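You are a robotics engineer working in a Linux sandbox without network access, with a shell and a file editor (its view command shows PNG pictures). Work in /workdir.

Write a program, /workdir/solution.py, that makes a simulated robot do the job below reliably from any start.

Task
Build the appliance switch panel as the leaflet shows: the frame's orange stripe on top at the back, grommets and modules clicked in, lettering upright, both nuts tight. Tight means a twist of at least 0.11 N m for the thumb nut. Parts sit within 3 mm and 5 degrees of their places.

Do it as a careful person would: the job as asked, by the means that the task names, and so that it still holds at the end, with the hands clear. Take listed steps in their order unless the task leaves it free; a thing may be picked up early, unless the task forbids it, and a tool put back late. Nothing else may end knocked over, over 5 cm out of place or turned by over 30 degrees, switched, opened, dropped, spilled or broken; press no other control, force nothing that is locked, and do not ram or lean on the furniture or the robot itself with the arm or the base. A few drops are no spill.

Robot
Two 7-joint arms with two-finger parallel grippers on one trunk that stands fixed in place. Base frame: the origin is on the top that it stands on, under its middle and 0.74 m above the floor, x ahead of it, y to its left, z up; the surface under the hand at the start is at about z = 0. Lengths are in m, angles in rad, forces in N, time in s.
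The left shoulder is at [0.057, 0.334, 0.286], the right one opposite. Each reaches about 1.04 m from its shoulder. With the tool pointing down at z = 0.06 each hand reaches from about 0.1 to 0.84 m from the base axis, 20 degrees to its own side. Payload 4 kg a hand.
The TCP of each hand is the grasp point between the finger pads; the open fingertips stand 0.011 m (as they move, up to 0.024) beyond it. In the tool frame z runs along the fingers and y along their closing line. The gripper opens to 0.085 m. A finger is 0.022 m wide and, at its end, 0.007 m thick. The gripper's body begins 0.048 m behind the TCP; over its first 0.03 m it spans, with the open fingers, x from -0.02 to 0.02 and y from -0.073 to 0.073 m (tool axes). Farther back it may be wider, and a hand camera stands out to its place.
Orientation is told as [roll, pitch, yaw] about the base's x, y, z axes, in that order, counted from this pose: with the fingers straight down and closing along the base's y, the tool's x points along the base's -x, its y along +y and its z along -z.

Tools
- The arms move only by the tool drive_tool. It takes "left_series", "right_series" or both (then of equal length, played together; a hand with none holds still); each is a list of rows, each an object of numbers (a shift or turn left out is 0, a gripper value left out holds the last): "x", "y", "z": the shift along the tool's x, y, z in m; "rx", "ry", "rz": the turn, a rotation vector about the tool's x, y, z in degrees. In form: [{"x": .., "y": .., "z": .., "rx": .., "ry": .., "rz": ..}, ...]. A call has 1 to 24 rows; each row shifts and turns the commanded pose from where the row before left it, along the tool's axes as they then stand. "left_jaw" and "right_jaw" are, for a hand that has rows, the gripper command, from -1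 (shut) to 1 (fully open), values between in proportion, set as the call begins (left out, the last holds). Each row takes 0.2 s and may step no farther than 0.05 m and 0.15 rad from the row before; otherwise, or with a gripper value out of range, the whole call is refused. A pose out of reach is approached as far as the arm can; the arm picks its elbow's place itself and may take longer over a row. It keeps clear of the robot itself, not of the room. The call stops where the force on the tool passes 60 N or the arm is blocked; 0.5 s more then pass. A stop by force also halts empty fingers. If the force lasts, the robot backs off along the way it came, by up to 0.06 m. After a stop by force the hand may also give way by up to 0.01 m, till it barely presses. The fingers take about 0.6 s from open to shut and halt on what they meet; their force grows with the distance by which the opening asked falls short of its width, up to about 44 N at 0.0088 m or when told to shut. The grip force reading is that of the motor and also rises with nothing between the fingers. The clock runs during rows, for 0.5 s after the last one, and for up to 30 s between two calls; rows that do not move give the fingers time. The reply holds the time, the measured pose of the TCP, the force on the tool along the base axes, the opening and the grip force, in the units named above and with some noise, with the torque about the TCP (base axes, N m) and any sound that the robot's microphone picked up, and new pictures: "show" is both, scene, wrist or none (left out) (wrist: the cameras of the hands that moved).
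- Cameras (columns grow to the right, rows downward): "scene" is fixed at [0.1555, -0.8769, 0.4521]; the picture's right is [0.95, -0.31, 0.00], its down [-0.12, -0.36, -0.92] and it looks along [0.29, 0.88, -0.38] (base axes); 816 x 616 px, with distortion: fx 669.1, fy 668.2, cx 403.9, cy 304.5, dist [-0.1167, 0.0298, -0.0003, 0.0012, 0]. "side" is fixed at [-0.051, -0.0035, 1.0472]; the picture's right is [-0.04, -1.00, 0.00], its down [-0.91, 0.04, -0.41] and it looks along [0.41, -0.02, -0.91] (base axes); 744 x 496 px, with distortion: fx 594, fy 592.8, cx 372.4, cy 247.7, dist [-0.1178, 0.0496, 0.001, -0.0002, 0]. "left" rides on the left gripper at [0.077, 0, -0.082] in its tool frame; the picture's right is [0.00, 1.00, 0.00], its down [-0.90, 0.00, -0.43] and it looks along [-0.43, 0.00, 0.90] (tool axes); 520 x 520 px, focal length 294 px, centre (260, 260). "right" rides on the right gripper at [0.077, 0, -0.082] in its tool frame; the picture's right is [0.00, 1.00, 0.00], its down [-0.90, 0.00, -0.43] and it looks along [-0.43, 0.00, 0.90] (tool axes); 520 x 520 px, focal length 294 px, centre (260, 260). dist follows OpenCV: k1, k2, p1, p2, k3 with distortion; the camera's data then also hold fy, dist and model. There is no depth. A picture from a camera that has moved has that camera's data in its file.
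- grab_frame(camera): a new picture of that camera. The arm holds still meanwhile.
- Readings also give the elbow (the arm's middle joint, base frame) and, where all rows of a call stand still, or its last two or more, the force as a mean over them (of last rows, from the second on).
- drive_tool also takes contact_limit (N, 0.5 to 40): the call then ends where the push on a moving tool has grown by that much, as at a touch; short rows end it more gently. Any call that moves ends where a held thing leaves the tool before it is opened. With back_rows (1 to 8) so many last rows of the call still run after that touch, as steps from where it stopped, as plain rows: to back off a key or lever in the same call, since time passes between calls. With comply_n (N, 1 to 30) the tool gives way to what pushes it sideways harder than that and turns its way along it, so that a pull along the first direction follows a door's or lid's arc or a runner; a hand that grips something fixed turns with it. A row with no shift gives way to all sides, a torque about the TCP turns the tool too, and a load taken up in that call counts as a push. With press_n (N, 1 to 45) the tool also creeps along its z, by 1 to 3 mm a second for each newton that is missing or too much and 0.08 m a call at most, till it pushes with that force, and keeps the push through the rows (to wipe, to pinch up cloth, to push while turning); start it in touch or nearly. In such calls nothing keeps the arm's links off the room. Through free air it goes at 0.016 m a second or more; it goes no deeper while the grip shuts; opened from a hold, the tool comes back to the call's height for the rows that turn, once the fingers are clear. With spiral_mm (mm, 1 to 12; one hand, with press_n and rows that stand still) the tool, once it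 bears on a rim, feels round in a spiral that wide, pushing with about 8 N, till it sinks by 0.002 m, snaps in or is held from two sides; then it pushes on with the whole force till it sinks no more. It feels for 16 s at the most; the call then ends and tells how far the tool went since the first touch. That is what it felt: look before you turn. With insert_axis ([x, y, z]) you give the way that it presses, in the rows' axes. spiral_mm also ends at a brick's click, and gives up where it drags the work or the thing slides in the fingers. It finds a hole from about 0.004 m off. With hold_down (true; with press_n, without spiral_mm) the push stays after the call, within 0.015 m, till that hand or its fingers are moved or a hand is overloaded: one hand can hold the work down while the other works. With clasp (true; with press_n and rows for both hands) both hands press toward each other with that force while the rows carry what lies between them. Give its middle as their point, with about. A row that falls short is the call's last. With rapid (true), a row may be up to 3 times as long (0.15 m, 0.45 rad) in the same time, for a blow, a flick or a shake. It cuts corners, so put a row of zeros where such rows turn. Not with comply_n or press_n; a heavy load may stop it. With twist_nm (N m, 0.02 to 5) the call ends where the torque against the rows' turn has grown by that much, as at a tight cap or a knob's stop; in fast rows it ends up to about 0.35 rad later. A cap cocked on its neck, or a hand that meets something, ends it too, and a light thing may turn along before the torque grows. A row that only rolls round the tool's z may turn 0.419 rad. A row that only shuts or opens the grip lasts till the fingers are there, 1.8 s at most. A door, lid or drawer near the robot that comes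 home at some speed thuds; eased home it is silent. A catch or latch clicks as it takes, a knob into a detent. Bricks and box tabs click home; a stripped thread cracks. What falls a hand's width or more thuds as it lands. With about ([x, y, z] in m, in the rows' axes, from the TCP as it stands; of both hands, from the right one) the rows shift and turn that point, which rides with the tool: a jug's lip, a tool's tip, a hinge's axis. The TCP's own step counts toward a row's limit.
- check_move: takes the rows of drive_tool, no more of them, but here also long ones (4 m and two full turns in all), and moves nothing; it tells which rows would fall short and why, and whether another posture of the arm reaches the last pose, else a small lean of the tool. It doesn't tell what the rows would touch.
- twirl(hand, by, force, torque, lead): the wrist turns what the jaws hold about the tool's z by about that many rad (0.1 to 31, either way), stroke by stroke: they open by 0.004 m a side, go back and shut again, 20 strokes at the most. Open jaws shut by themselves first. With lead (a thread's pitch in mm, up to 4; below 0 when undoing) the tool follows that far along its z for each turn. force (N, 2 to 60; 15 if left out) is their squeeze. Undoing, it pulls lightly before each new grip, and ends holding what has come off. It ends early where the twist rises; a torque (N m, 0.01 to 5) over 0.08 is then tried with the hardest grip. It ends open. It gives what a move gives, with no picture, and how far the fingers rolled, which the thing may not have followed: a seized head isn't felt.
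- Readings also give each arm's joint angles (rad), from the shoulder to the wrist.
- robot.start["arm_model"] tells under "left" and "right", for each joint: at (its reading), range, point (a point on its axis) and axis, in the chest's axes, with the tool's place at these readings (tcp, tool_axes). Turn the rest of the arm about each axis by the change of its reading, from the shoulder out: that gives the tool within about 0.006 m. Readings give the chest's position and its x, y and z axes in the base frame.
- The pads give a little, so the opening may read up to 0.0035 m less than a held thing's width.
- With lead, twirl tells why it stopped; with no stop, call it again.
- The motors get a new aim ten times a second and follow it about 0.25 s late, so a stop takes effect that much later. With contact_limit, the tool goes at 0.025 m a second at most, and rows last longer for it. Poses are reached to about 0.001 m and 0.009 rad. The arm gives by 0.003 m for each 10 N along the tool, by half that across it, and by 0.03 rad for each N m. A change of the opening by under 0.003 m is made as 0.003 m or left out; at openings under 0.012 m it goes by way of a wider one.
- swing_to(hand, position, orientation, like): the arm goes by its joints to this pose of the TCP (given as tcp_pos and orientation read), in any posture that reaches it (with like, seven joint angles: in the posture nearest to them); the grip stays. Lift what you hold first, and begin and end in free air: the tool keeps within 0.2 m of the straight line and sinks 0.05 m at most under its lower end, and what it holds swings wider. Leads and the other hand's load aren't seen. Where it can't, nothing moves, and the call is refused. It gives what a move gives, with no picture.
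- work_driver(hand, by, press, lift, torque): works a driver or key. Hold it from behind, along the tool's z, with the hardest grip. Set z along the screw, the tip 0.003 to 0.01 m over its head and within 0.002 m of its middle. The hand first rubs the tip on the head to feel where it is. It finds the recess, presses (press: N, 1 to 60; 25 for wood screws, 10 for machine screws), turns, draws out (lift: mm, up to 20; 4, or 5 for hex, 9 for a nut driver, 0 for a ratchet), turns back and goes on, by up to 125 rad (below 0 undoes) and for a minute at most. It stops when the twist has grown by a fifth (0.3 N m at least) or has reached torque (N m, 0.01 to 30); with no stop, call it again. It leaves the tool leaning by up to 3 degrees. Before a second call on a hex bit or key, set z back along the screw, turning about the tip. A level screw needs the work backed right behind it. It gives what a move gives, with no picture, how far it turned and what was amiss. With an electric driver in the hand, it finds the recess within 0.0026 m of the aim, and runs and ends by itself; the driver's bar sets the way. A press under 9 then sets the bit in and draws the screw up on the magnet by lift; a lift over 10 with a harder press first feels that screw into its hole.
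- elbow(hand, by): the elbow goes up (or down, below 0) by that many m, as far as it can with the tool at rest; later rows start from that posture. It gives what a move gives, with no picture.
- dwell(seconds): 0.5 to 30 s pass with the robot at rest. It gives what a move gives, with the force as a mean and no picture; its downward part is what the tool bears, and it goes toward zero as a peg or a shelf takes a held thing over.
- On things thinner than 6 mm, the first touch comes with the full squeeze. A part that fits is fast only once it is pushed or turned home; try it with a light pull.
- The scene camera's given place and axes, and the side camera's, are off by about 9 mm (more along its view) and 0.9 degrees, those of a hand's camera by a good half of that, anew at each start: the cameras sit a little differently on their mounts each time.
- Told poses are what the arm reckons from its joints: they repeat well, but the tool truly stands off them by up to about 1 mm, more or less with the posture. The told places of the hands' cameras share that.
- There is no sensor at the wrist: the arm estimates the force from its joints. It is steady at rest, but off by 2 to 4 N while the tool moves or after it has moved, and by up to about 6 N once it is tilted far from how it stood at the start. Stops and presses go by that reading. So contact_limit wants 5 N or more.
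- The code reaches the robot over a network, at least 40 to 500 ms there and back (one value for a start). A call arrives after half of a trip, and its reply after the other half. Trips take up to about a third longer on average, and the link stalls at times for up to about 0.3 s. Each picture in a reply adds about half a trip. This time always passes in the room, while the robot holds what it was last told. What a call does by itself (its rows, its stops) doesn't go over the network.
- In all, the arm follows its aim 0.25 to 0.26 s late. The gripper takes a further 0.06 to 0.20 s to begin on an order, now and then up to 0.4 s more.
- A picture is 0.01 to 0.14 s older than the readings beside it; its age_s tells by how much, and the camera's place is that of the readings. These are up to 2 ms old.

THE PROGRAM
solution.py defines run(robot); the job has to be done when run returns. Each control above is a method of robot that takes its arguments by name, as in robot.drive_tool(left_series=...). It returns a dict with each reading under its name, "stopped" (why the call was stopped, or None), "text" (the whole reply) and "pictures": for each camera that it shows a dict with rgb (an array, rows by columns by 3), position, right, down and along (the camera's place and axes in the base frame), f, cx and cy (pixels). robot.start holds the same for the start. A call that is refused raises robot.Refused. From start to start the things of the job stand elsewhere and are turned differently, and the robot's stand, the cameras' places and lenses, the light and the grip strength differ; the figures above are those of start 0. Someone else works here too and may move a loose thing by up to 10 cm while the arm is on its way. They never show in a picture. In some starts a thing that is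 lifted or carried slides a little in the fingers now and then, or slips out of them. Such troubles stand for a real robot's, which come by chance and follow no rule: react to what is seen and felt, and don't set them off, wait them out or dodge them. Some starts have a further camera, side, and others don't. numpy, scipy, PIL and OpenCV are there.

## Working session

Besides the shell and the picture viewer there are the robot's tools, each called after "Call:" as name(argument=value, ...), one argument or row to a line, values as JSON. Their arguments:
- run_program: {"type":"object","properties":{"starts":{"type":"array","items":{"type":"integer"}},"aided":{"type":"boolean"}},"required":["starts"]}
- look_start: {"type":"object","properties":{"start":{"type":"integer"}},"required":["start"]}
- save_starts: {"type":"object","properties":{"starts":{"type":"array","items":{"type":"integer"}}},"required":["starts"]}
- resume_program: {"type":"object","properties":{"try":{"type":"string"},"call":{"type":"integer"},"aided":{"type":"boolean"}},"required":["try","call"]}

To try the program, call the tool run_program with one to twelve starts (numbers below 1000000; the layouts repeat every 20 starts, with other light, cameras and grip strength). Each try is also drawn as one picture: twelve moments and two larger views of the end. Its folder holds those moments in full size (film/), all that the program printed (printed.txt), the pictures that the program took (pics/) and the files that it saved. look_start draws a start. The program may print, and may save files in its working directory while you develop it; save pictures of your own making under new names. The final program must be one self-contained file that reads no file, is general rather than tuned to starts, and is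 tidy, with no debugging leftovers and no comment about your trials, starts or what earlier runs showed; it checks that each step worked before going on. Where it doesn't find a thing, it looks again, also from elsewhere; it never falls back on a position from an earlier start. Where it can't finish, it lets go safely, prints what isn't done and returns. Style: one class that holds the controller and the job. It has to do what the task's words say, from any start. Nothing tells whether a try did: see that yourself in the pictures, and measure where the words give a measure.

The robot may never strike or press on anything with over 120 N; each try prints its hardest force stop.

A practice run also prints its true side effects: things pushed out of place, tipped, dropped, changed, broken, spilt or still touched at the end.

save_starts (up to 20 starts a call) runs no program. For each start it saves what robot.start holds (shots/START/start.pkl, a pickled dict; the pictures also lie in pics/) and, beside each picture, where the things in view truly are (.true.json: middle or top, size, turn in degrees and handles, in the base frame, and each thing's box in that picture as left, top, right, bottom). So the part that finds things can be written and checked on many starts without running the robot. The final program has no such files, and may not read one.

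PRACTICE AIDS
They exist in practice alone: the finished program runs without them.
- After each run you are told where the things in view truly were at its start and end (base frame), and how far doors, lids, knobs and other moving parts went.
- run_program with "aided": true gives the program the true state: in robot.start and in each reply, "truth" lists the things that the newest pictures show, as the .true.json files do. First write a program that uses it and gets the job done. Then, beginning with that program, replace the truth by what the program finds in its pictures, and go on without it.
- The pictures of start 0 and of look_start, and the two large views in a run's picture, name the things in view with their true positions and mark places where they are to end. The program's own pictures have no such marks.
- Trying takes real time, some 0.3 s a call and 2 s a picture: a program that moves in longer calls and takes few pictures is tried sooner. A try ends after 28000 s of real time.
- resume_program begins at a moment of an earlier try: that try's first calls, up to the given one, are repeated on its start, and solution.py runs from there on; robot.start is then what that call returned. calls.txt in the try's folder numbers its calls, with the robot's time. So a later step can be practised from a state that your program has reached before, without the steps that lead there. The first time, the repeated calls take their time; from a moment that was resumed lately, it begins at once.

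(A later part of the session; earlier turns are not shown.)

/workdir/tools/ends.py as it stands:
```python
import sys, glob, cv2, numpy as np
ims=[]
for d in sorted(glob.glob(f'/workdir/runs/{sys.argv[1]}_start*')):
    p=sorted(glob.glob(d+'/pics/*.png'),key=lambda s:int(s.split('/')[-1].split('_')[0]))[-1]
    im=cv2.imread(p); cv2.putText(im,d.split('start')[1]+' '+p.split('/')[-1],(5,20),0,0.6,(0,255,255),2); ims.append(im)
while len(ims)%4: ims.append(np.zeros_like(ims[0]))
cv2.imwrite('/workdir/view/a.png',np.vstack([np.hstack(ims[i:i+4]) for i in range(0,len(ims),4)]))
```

View /workdir/view/b.png

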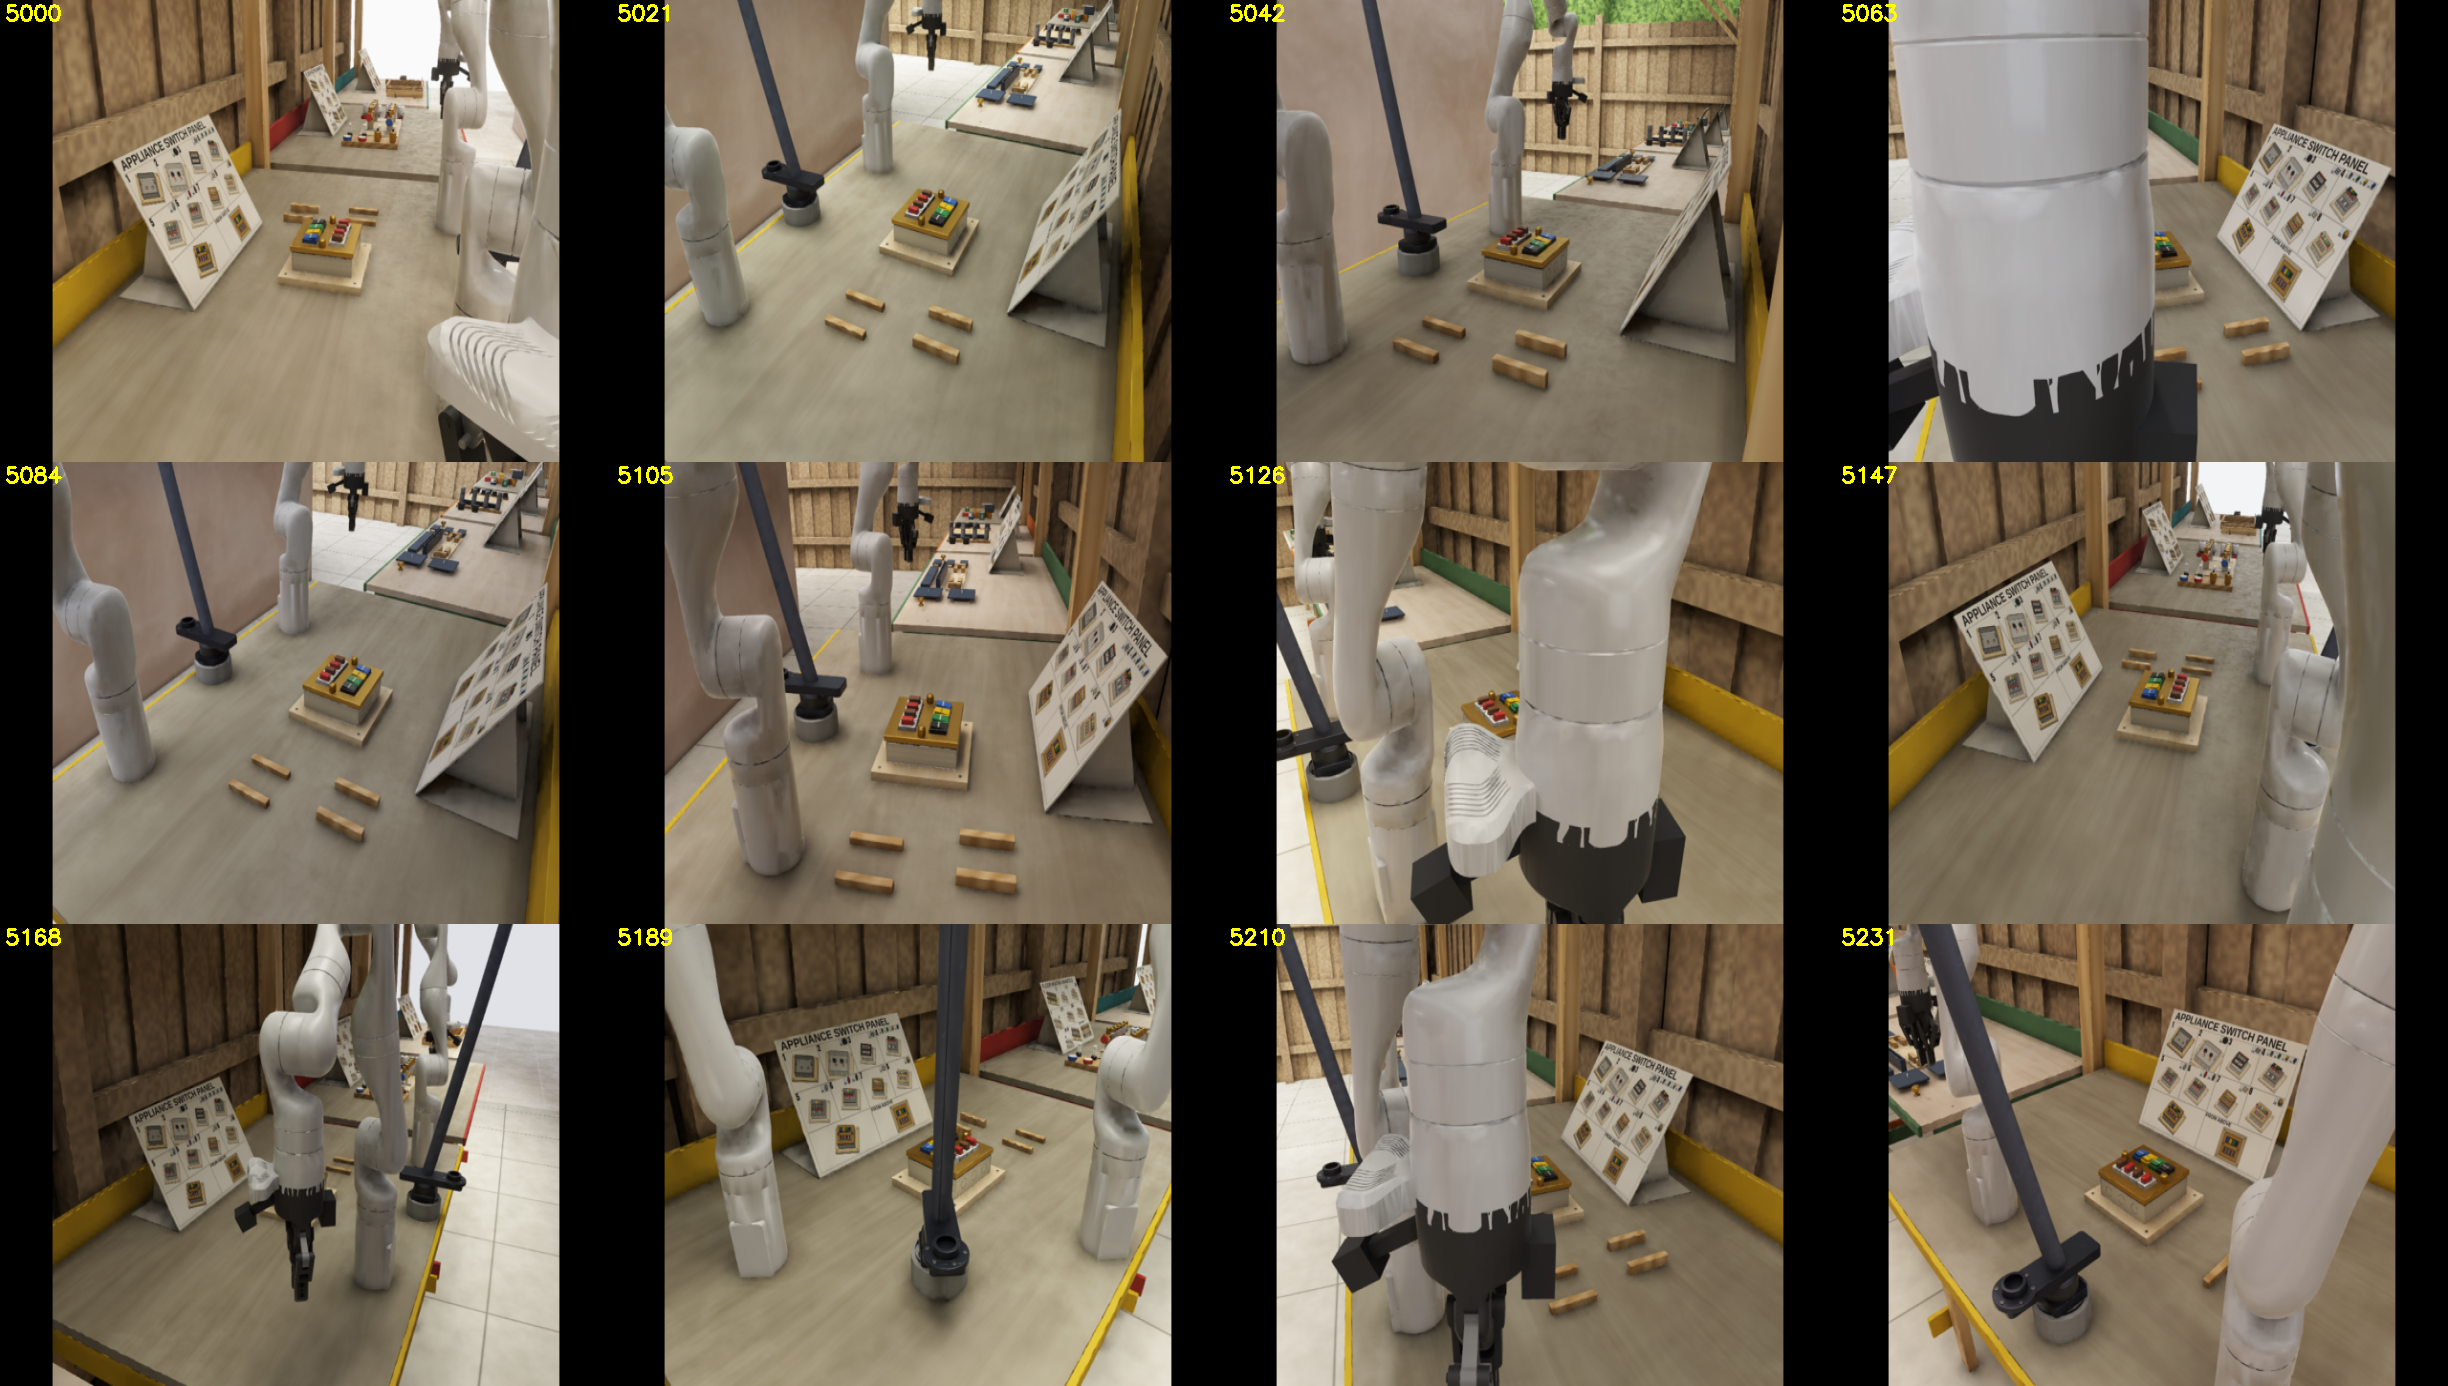

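Call:
run_program(
  starts=[5252,5273,5294,5315,5336,5357,5378,5399],
  aided=false,
)

```text
start 5252: the program ran to its end; ended at 1708 s after 883 calls; force stops 0; side effects: none; picture: runs/041_start5252/film.png
truly, at the start (base frame, m): grid frame middle [0.225, -0.202, 0.012], turned -94.0 degrees; brown fuse carrier middle [0.332, 0.484, 0.016], turned 128.0 degrees; red fuse carrier middle [0.528, 0.346, 0.016], turned 135.0 degrees; brown fuse carrier middle [0.182, -0.074, 0.016], turned 134.0 degrees; red fuse carrier middle [0.201, 0.203, 0.016], turned -28.0 degrees; brass cover plate middle [0.495, -0.199, 0.017], turned -85.0 degrees; cable grommet middle [0.165, -0.024, 0.009], turned 56.0 degrees; cable grommet middle [0.364, -0.084, 0.009], turned 137.0 degrees; blue rocker module middle [0.494, 0.265, 0.012], turned -66.0 degrees; fuse module middle [0.355, 0.205, 0.012], turned 92.0 degrees; yellow rocker module middle [0.558, 0.445, 0.012], turned -161.0 degrees; fuse module middle [0.313, 0.304, 0.012], turned 115.0 degrees; green rocker module middle [0.508, 0.16, 0.012], turned -172.0 degrees; fuse module middle [0.386, 0.333, 0.018], turned -77.0 degrees; black rocker module middle [0.407, 0.385, 0.02], turned -107.0 degrees; fuse module middle [0.253, 0.409, 0.012], turned -130.0 degrees
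truly, at the end (base frame, m): grid frame middle [0.366, 0.06, 0.062], turned -90.0 degrees; brown fuse carrier middle [0.334, 0.047, 0.076], turned 90.0 degrees; red fuse carrier middle [0.335, 0.073, 0.076], turned 90.0 degrees; brown fuse carrier middle [0.334, 0.099, 0.076], turned 89.0 degrees; red fuse carrier middle [0.334, 0.021, 0.076], turned -90.0 degrees; brass cover plate middle [0.366, 0.06, 0.067], turned -90.0 degrees; cable grommet middle [0.365, 0.034, 0.024], turned -32.0 degrees; cable grommet middle [0.365, 0.086, 0.024], turned -161.0 degrees; blue rocker module middle [0.397, 0.099, 0.064], turned -90.0 degrees; fuse module middle [0.335, 0.021, 0.062], turned 90.0 degrees; yellow rocker module middle [0.397, 0.073, 0.064], turned -90.0 degrees; fuse module middle [0.335, 0.047, 0.062], turned -90.0 degrees; green rocker module middle [0.397, 0.047, 0.064], turned -90.0 degrees; fuse module middle [0.335, 0.099, 0.062], turned -90.0 degrees; black rocker module middle [0.397, 0.021, 0.064], turned -90.0 degrees; fuse module middle [0.335, 0.073, 0.062], turned -90.0 degrees
Trying again, since the yellow rocker slipped out of the fingers.
Trying again, since the fuse module slipped out of the fingers.
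The panel is built.

start 5273: the program ran to its end; ended at 1607 s after 894 calls; force stops 0; side effects: none; picture: runs/041_start5273/film.png
truly, at the start (base frame, m): grid frame middle [0.231, -0.193, 0.018], turned -87.0 degrees; brown fuse carrier middle [0.11, 0.183, 0.016], turned -64.0 degrees; red fuse carrier middle [0.282, 0.395, 0.016], turned 51.0 degrees; brown fuse carrier middle [0.19, 0.048, 0.016], turned -43.0 degrees; red fuse carrier middle [0.463, 0.365, 0.016], turned 128.0 degrees; brass cover plate middle [0.451, -0.141, 0.017], turned -88.0 degrees; cable grommet middle [0.223, -0.023, 0.009], turned -31.0 degrees; cable grommet middle [0.321, -0.043, 0.009], turned -49.0 degrees; blue rocker module middle [0.43, 0.29, 0.012], turned 112.0 degrees; fuse module middle [0.22, 0.281, 0.012], turned -154.0 degrees; yellow rocker module middle [0.447, 0.435, 0.012], turned -76.0 degrees; fuse module middle [0.352, 0.275, 0.018], turned -59.0 degrees; green rocker module middle [0.449, 0.186, 0.012], turned -73.0 degrees; fuse module middle [0.296, 0.343, 0.018], turned -109.0 degrees; black rocker module middle [0.399, 0.363, 0.02], turned -72.0 degrees; fuse module middle [0.18, 0.403, 0.012], turned 81.0 degrees
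truly, at the end (base frame, m): grid frame middle [0.316, 0.111, 0.062], turned -90.0 degrees; brown fuse carrier middle [0.285, 0.097, 0.076], turned -90.0 degrees; red fuse carrier middle [0.284, 0.072, 0.076], turned 90.0 degrees; brown fuse carrier middle [0.284, 0.15, 0.076], turned -91.0 degrees; red fuse carrier middle [0.285, 0.124, 0.076], turned 90.0 degrees; brass cover plate middle [0.316, 0.11, 0.067], turned -90.0 degrees; cable grommet middle [0.315, 0.084, 0.024], turned 3.0 degrees; cable grommet middle [0.315, 0.136, 0.024], turned 41.0 degrees; blue rocker module middle [0.347, 0.149, 0.064], turned -90.0 degrees; fuse module middle [0.285, 0.098, 0.062], turned -90.0 degrees; yellow rocker module middle [0.347, 0.123, 0.064], turned -90.0 degrees; fuse module middle [0.285, 0.15, 0.062], turned -90.0 degrees; green rocker module middle [0.347, 0.097, 0.064], turned -90.0 degrees; fuse module middle [0.285, 0.124, 0.062], turned -90.0 degrees; black rocker module middle [0.347, 0.071, 0.064], turned -90.0 degrees; fuse module middle [0.285, 0.072, 0.062], turned 90.0 degrees
Trying again, since the yellow rocker slipped out of the fingers.
Trying again, since the fuse module slipped out of the fingers.
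The panel is built.

start 5294: the program ran to its end; ended at 1480 s after 761 calls; force stops 0; side effects: none; picture: runs/041_start5294/film.png
truly, at the start (base frame, m): grid frame middle [0.247, -0.309, 0.014], turned -92.0 degrees; brown fuse carrier middle [0.545, -0.008, 0.016], turned -154.0 degrees; red fuse carrier middle [0.396, 0.241, 0.016], turned 168.0 degrees; brown fuse carrier middle [0.656, 0.237, 0.016], turned -168.0 degrees; red fuse carrier middle [0.621, 0.287, 0.016], turned 101.0 degrees; brass cover plate middle [0.496, -0.303, 0.017], turned -92.0 degrees; cable grommet middle [0.216, -0.099, 0.009], turned 129.0 degrees; cable grommet middle [0.502, -0.125, 0.009], turned -180.0 degrees; blue rocker module middle [0.513, 0.153, 0.012], turned 98.0 degrees; fuse module middle [0.326, 0.124, 0.018], turned -81.0 degrees; yellow rocker module middle [0.393, 0.407, 0.012], turned 179.0 degrees; fuse module middle [0.422, 0.171, 0.018], turned -80.0 degrees; green rocker module middle [0.448, 0.108, 0.012], turned -22.0 degrees; fuse module middle [0.258, 0.256, 0.018], turned -63.0 degrees; black rocker module middle [0.489, 0.224, 0.02], turned -117.0 degrees; fuse module middle [0.434, 0.308, 0.012], turned -162.0 degrees
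truly, at the end (base frame, m): grid frame middle [0.365, -0.039, 0.062], turned -91.0 degrees; brown fuse carrier middle [0.334, 0.0, 0.076], turned -91.0 degrees; red fuse carrier middle [0.334, -0.078, 0.076], turned 88.0 degrees; brown fuse carrier middle [0.334, -0.052, 0.076], turned 89.0 degrees; red fuse carrier middle [0.334, -0.026, 0.076], turned 89.0 degrees; brass cover plate middle [0.365, -0.039, 0.067], turned -90.0 degrees; cable grommet middle [0.365, -0.066, 0.024], turned -134.0 degrees; cable grommet middle [0.365, -0.014, 0.024], turned 92.0 degrees; blue rocker module middle [0.397, 0.0, 0.064], turned -91.0 degrees; fuse module middle [0.334, -0.026, 0.062], turned -91.0 degrees; yellow rocker module middle [0.396, -0.026, 0.064], turned -91.0 degrees; fuse module middle [0.335, 0.0, 0.062], turned -91.0 degrees; green rocker module middle [0.396, -0.052, 0.064], turned -91.0 degrees; fuse module middle [0.334, -0.052, 0.062], turned -90.0 degrees; black rocker module middle [0.396, -0.078, 0.064], turned -91.0 degrees; fuse module middle [0.334, -0.078, 0.062], turned 89.0 degrees
Trying again, since the fingers did not close on the grommet as they should.
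The panel is built.

start 5315: the program ran to its end; ended at 1479 s after 763 calls; force stops 0; side effects: none; picture: runs/041_start5315/film.png
truly, at the start (base frame, m): grid frame middle [0.191, -0.181, 0.014], turned -100.0 degrees; brown fuse carrier middle [0.506, 0.181, 0.016], turned -105.0 degrees; red fuse carrier middle [0.507, 0.248, 0.016], turned 144.0 degrees; brown fuse carrier middle [0.364, -0.032, 0.016], turned 153.0 degrees; red fuse carrier middle [0.213, 0.319, 0.016], turned 169.0 degrees; brass cover plate middle [0.447, -0.148, 0.017], turned -90.0 degrees; cable grommet middle [0.093, 0.066, 0.009], turned 144.0 degrees; cable grommet middle [0.3, -0.043, 0.009], turned 91.0 degrees; blue rocker module middle [0.496, 0.31, 0.02], turned -126.0 degrees; fuse module middle [0.255, 0.261, 0.012], turned -56.0 degrees; yellow rocker module middle [0.511, 0.41, 0.02], turned -88.0 degrees; fuse module middle [0.328, 0.293, 0.012], turned -64.0 degrees; green rocker module middle [0.423, 0.292, 0.02], turned -112.0 degrees; fuse module middle [0.196, 0.393, 0.012], turned -108.0 degrees; black rocker module middle [0.432, 0.37, 0.02], turned -128.0 degrees; fuse module middle [0.359, 0.492, 0.012], turned -94.0 degrees
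truly, at the end (base frame, m): grid frame middle [0.315, 0.111, 0.062], turned -90.0 degrees; brown fuse carrier middle [0.285, 0.098, 0.076], turned -90.0 degrees; red fuse carrier middle [0.285, 0.124, 0.076], turned 90.0 degrees; brown fuse carrier middle [0.284, 0.15, 0.076], turned 90.0 degrees; red fuse carrier middle [0.284, 0.072, 0.076], turned -90.0 degrees; brass cover plate middle [0.316, 0.111, 0.067], turned -90.0 degrees; cable grommet middle [0.315, 0.136, 0.024], turned -124.0 degrees; cable grommet middle [0.315, 0.084, 0.024], turned 15.0 degrees; blue rocker module middle [0.347, 0.15, 0.064], turned -90.0 degrees; fuse module middle [0.284, 0.098, 0.062], turned -90.0 degrees; yellow rocker module middle [0.347, 0.124, 0.064], turned -90.0 degrees; fuse module middle [0.284, 0.072, 0.062], turned 90.0 degrees; green rocker module middle [0.346, 0.098, 0.064], turned -90.0 degrees; fuse module middle [0.285, 0.124, 0.062], turned 90.0 degrees; black rocker module middle [0.346, 0.072, 0.064], turned -90.0 degrees; fuse module middle [0.285, 0.15, 0.062], turned 90.0 degrees
Trying again, since the fuse module slipped out of the fingers.
The panel is built.

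start 5336: the program ran to its end; ended at 1738 s after 778 calls; force stops 0; side effects: none; picture: runs/041_start5336/film.png
truly, at the start (base frame, m): grid frame middle [0.319, -0.16, 0.018], turned -84.0 degrees; brown fuse carrier middle [0.219, 0.024, 0.016], turned -34.0 degrees; red fuse carrier middle [0.473, 0.068, 0.016], turned 169.0 degrees; brown fuse carrier middle [0.487, 0.129, 0.016], turned -14.0 degrees; red fuse carrier middle [0.527, 0.084, 0.016], turned -37.0 degrees; brass cover plate middle [0.497, -0.147, 0.017], turned -100.0 degrees; cable grommet middle [0.185, 0.086, 0.009], turned -36.0 degrees; cable grommet middle [0.295, -0.024, 0.009], turned 5.0 degrees; blue rocker module middle [0.545, 0.341, 0.012], turned 121.0 degrees; fuse module middle [0.333, 0.256, 0.012], turned -85.0 degrees; yellow rocker module middle [0.449, 0.47, 0.012], turned 37.0 degrees; fuse module middle [0.396, 0.312, 0.012], turned -86.0 degrees; green rocker module middle [0.471, 0.303, 0.012], turned 35.0 degrees; fuse module middle [0.247, 0.355, 0.012], turned 157.0 degrees; black rocker module middle [0.464, 0.387, 0.012], turned 149.0 degrees; fuse module middle [0.275, 0.508, 0.012], turned 104.0 degrees
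truly, at the end (base frame, m): grid frame middle [0.365, 0.11, 0.062], turned -90.0 degrees; brown fuse carrier middle [0.334, 0.149, 0.076], turned -91.0 degrees; red fuse carrier middle [0.334, 0.071, 0.076], turned 90.0 degrees; brown fuse carrier middle [0.334, 0.098, 0.076], turned -91.0 degrees; red fuse carrier middle [0.335, 0.124, 0.076], turned -91.0 degrees; brass cover plate middle [0.365, 0.111, 0.067], turned -90.0 degrees; cable grommet middle [0.365, 0.084, 0.024], turned -124.0 degrees; blue rocker module middle [0.397, 0.149, 0.064], turned -90.0 degrees; fuse module middle [0.334, 0.097, 0.062], turned -91.0 degrees; yellow rocker module middle [0.396, 0.123, 0.064], turned -91.0 degrees; fuse module middle [0.335, 0.149, 0.062], turned -90.0 degrees; green rocker module middle [0.396, 0.097, 0.064], turned -91.0 degrees; fuse module middle [0.334, 0.123, 0.062], turned 90.0 degrees; black rocker module middle [0.396, 0.071, 0.064], turned -90.0 degrees; fuse module middle [0.334, 0.071, 0.062], turned 90.0 degrees; thumb nut middle [0.365, 0.049, 0.081], turned -28.0 degrees
The panel is built.

start 5357: the program ran to its end; ended at 1557 s after 720 calls; force stops 0; side effects: none; picture: runs/041_start5357/film.png
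truly, at the start (base frame, m): grid frame middle [0.325, -0.285, 0.018], turned -78.0 degrees; brown fuse carrier middle [0.565, 0.158, 0.016], turned 24.0 degrees; red fuse carrier middle [0.323, 0.315, 0.016], turned 10.0 degrees; brown fuse carrier middle [0.536, 0.019, 0.016], turned 124.0 degrees; red fuse carrier middle [0.329, 0.404, 0.016], turned 78.0 degrees; brass cover plate middle [0.498, -0.24, 0.017], turned -89.0 degrees; cable grommet middle [0.195, -0.006, 0.009], turned -83.0 degrees; cable grommet middle [0.386, -0.167, 0.009], turned -179.0 degrees; blue rocker module middle [0.347, 0.157, 0.02], turned -120.0 degrees; fuse module middle [0.449, 0.142, 0.012], turned -125.0 degrees; yellow rocker module middle [0.418, 0.359, 0.02], turned -124.0 degrees; fuse module middle [0.325, 0.255, 0.018], turned -111.0 degrees; green rocker module middle [0.483, 0.212, 0.012], turned -36.0 degrees; fuse module middle [0.394, 0.28, 0.012], turned 27.0 degrees; black rocker module middle [0.477, 0.29, 0.012], turned -120.0 degrees; fuse module middle [0.23, 0.267, 0.012], turned 154.0 degrees
truly, at the end (base frame, m): grid frame middle [0.366, 0.01, 0.062], turned -90.0 degrees; brown fuse carrier middle [0.334, -0.003, 0.076], turned 90.0 degrees; red fuse carrier middle [0.334, -0.028, 0.076], turned 90.0 degrees; brown fuse carrier middle [0.334, 0.05, 0.076], turned 88.0 degrees; red fuse carrier middle [0.334, 0.023, 0.076], turned 90.0 degrees; brass cover plate middle [0.366, 0.01, 0.067], turned -90.0 degrees; cable grommet middle [0.365, -0.016, 0.024], turned 6.0 degrees; cable grommet middle [0.365, 0.036, 0.024], turned -121.0 degrees; blue rocker module middle [0.397, 0.049, 0.064], turned -90.0 degrees; fuse module middle [0.335, 0.023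, 0.062], turned -90.0 degrees; yellow rocker module middle [0.397, 0.023, 0.064], turned -91.0 degrees; fuse module middle [0.335, 0.049, 0.062], turned -90.0 degrees; green rocker module middle [0.396, -0.003, 0.064], turned -91.0 degrees; fuse module middle [0.334, -0.029, 0.062], turned -90.0 degrees; black rocker module middle [0.396, -0.029, 0.064], turned -90.0 degrees; fuse module middle [0.334, -0.003, 0.062], turned -90.0 degrees
The panel is built.

start 5378: the program ran to its end; ended at 1402 s after 732 calls; force stops 0; side effects: none; picture: runs/041_start5378/film.png
truly, at the start (base frame, m): grid frame middle [0.295, -0.304, 0.018], turned -118.0 degrees; brown fuse carrier middle [0.567, 0.078, 0.016], turned -24.0 degrees; red fuse carrier middle [0.142, 0.216, 0.016], turned 62.0 degrees; brown fuse carrier middle [0.267, 0.33, 0.016], turned 23.0 degrees; red fuse carrier middle [0.295, 0.239, 0.016], turned 118.0 degrees; brass cover plate middle [0.49, -0.237, 0.017], turned -95.0 degrees; cable grommet middle [0.174, -0.092, 0.009], turned 80.0 degrees; cable grommet middle [0.325, -0.13, 0.009], turned -174.0 degrees; blue rocker module middle [0.495, 0.198, 0.02], turned -81.0 degrees; fuse module middle [0.326, 0.171, 0.018], turned -97.0 degrees; yellow rocker module middle [0.488, 0.363, 0.02], turned -110.0 degrees; fuse module middle [0.429, 0.211, 0.018], turned -124.0 degrees; green rocker module middle [0.491, 0.082, 0.012], turned 45.0 degrees; fuse module middle [0.349, 0.282, 0.012], turned 7.0 degrees; black rocker module middle [0.472, 0.288, 0.012], turned -126.0 degrees; fuse module middle [0.411, 0.375, 0.012], turned 141.0 degrees
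truly, at the end (base frame, m): grid frame middle [0.365, 0.01, 0.062], turned -90.0 degrees; brown fuse carrier middle [0.334, 0.049, 0.076], turned -91.0 degrees; red fuse carrier middle [0.334, -0.029, 0.076], turned 90.0 degrees; brown fuse carrier middle [0.334, -0.003, 0.076], turned 90.0 degrees; red fuse carrier middle [0.334, 0.023, 0.076], turned 90.0 degrees; brass cover plate middle [0.365, 0.01, 0.067], turned -90.0 degrees; cable grommet middle [0.365, -0.016, 0.024], turned -9.0 degrees; cable grommet middle [0.365, 0.036, 0.024], turned -81.0 degrees; blue rocker module middle [0.397, 0.049, 0.064], turned -90.0 degrees; fuse module middle [0.334, 0.023, 0.062], turned -90.0 degrees; yellow rocker module middle [0.396, 0.023, 0.064], turned -90.0 degrees; fuse module middle [0.335, 0.049, 0.062], turned -90.0 degrees; green rocker module middle [0.396, -0.003, 0.064], turned -91.0 degrees; fuse module middle [0.334, -0.029, 0.062], turned -90.0 degrees; black rocker module middle [0.396, -0.029, 0.064], turned -90.0 degrees; fuse module middle [0.334, -0.003, 0.062], turned 90.0 degrees
The panel is built.

start 5399: the program ran to its end; ended at 1876 s after 898 calls; force stops 0; side effects: none; picture: runs/041_start5399/film.png
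truly, at the start (base frame, m): grid frame middle [0.213, -0.286, 0.018], turned -94.0 degrees; brown fuse carrier middle [0.113, 0.133, 0.016], turned -86.0 degrees; red fuse carrier middle [0.05, 0.209, 0.016], turned -147.0 degrees; brown fuse carrier middle [0.096, -0.026, 0.016], turned -60.0 degrees; red fuse carrier middle [0.455, 0.164, 0.016], turned 135.0 degrees; brass cover plate middle [0.404, -0.249, 0.017], turned -80.0 degrees; cable grommet middle [0.165, -0.134, 0.009], turned -141.0 degrees; cable grommet middle [0.367, -0.115, 0.009], turned -131.0 degrees; blue rocker module middle [0.43, 0.237, 0.02], turned -116.0 degrees; fuse module middle [0.228, 0.197, 0.012], turned 2.0 degrees; yellow rocker module middle [0.517, 0.343, 0.012], turned -171.0 degrees; fuse module middle [0.151, 0.244, 0.012], turned 97.0 degrees; green rocker module middle [0.373, 0.179, 0.02], turned -94.0 degrees; fuse module middle [0.283, 0.276, 0.012], turned 163.0 degrees; black rocker module middle [0.425, 0.293, 0.02], turned -92.0 degrees; fuse module middle [0.297, 0.428, 0.012], turned -11.0 degrees
truly, at the end (base frame, m): grid frame middle [0.265, 0.011, 0.062], turned -90.0 degrees; brown fuse carrier middle [0.234, 0.05, 0.076], turned -90.0 degrees; red fuse carrier middle [0.234, -0.028, 0.076], turned 88.0 degrees; brown fuse carrier middle [0.234, -0.002, 0.076], turned -91.0 degrees; red fuse carrier middle [0.234, 0.024, 0.076], turned 89.0 degrees; brass cover plate middle [0.265, 0.01, 0.067], turned -91.0 degrees; cable grommet middle [0.265, 0.036, 0.024], turned 130.0 degrees; cable grommet middle [0.265, -0.016, 0.024], turned 120.0 degrees; blue rocker module middle [0.297, 0.05, 0.064], turned -90.0 degrees; fuse module middle [0.234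, -0.002, 0.062], turned 90.0 degrees; yellow rocker module middle [0.296, 0.024, 0.064], turned -91.0 degrees; fuse module middle [0.234, 0.024, 0.062], turned 90.0 degrees; green rocker module middle [0.296, -0.002, 0.064], turned -91.0 degrees; fuse module middle [0.235, 0.05, 0.062], turned 90.0 degrees; black rocker module middle [0.296, -0.028, 0.064], turned -90.0 degrees; fuse module middle [0.234, -0.028, 0.062], turned -91.0 degrees
Trying again, since the fingers did not close on the grommet as they should.
Trying again, since the black rocker slipped out of the fingers.
Trying again, since the fuse module slipped out of the fingers.
The panel is built.
```

```bash
cd /workdir; cmp solution.py runs/041_start5252/solution.py && cmp solution.py runs/040_start5000/solution.py && echo same; for d in runs/041_start*; do echo -n "$d twirls: "; grep -ci twirl $d/calls.txt; done; cat runs/04[01]_start*/printed.txt | sed -E 's/the (blue|yellow|green|black|brown|red) /the /; s/the (rocker|carrier|fuse module|grommet|nut|cover|frame)/the PART/' | sort | uniq -c; grep -l slipped runs/04[01]_start*/printed.txt | wc -l; python3 tools/ends.py 041; python3 - <<'E'
import glob, cv2, numpy as np
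ims=[]
for d in sorted(glob.glob('runs/041_start*')):
    im=cv2.imread(sorted(glob.glob(d+'/film/*.png'))[-1]); im=cv2.resize(im,(520,392),interpolation=cv2.INTER_AREA)
    cv2.putText(im,d.split('start')[1],(5,20),0,0.7,(0,255,255),2); ims.append(im)
cv2.imwrite('view/a.png',np.vstack([cv2.imread('view/a.png')]+[np.hstack(ims[i:i+4]) for i in range(0,8,4)]))
E
```

```text
same
runs/041_start5252 twirls: 10
runs/041_start5273 twirls: 10
runs/041_start5294 twirls: 10
runs/041_start5315 twirls: 10
runs/041_start5336 twirls: 10
runs/041_start5357 twirls: 10
runs/041_start5378 twirls: 10
runs/041_start5399 twirls: 10
     20 The panel is built.
      2 Trying again, since the PART cannot be fitted in this grip.
      1 Trying again, since the PART looked different from close by.
     12 Trying again, since the PART slipped out of the fingers.
      1 Trying again, since the PART was not where it had been seen.
      1 Trying again, since the PART would not go into its seat.
      5 Trying again, since the fingers did not close on the PART as they should.
8
```

View /workdir/view/a.png

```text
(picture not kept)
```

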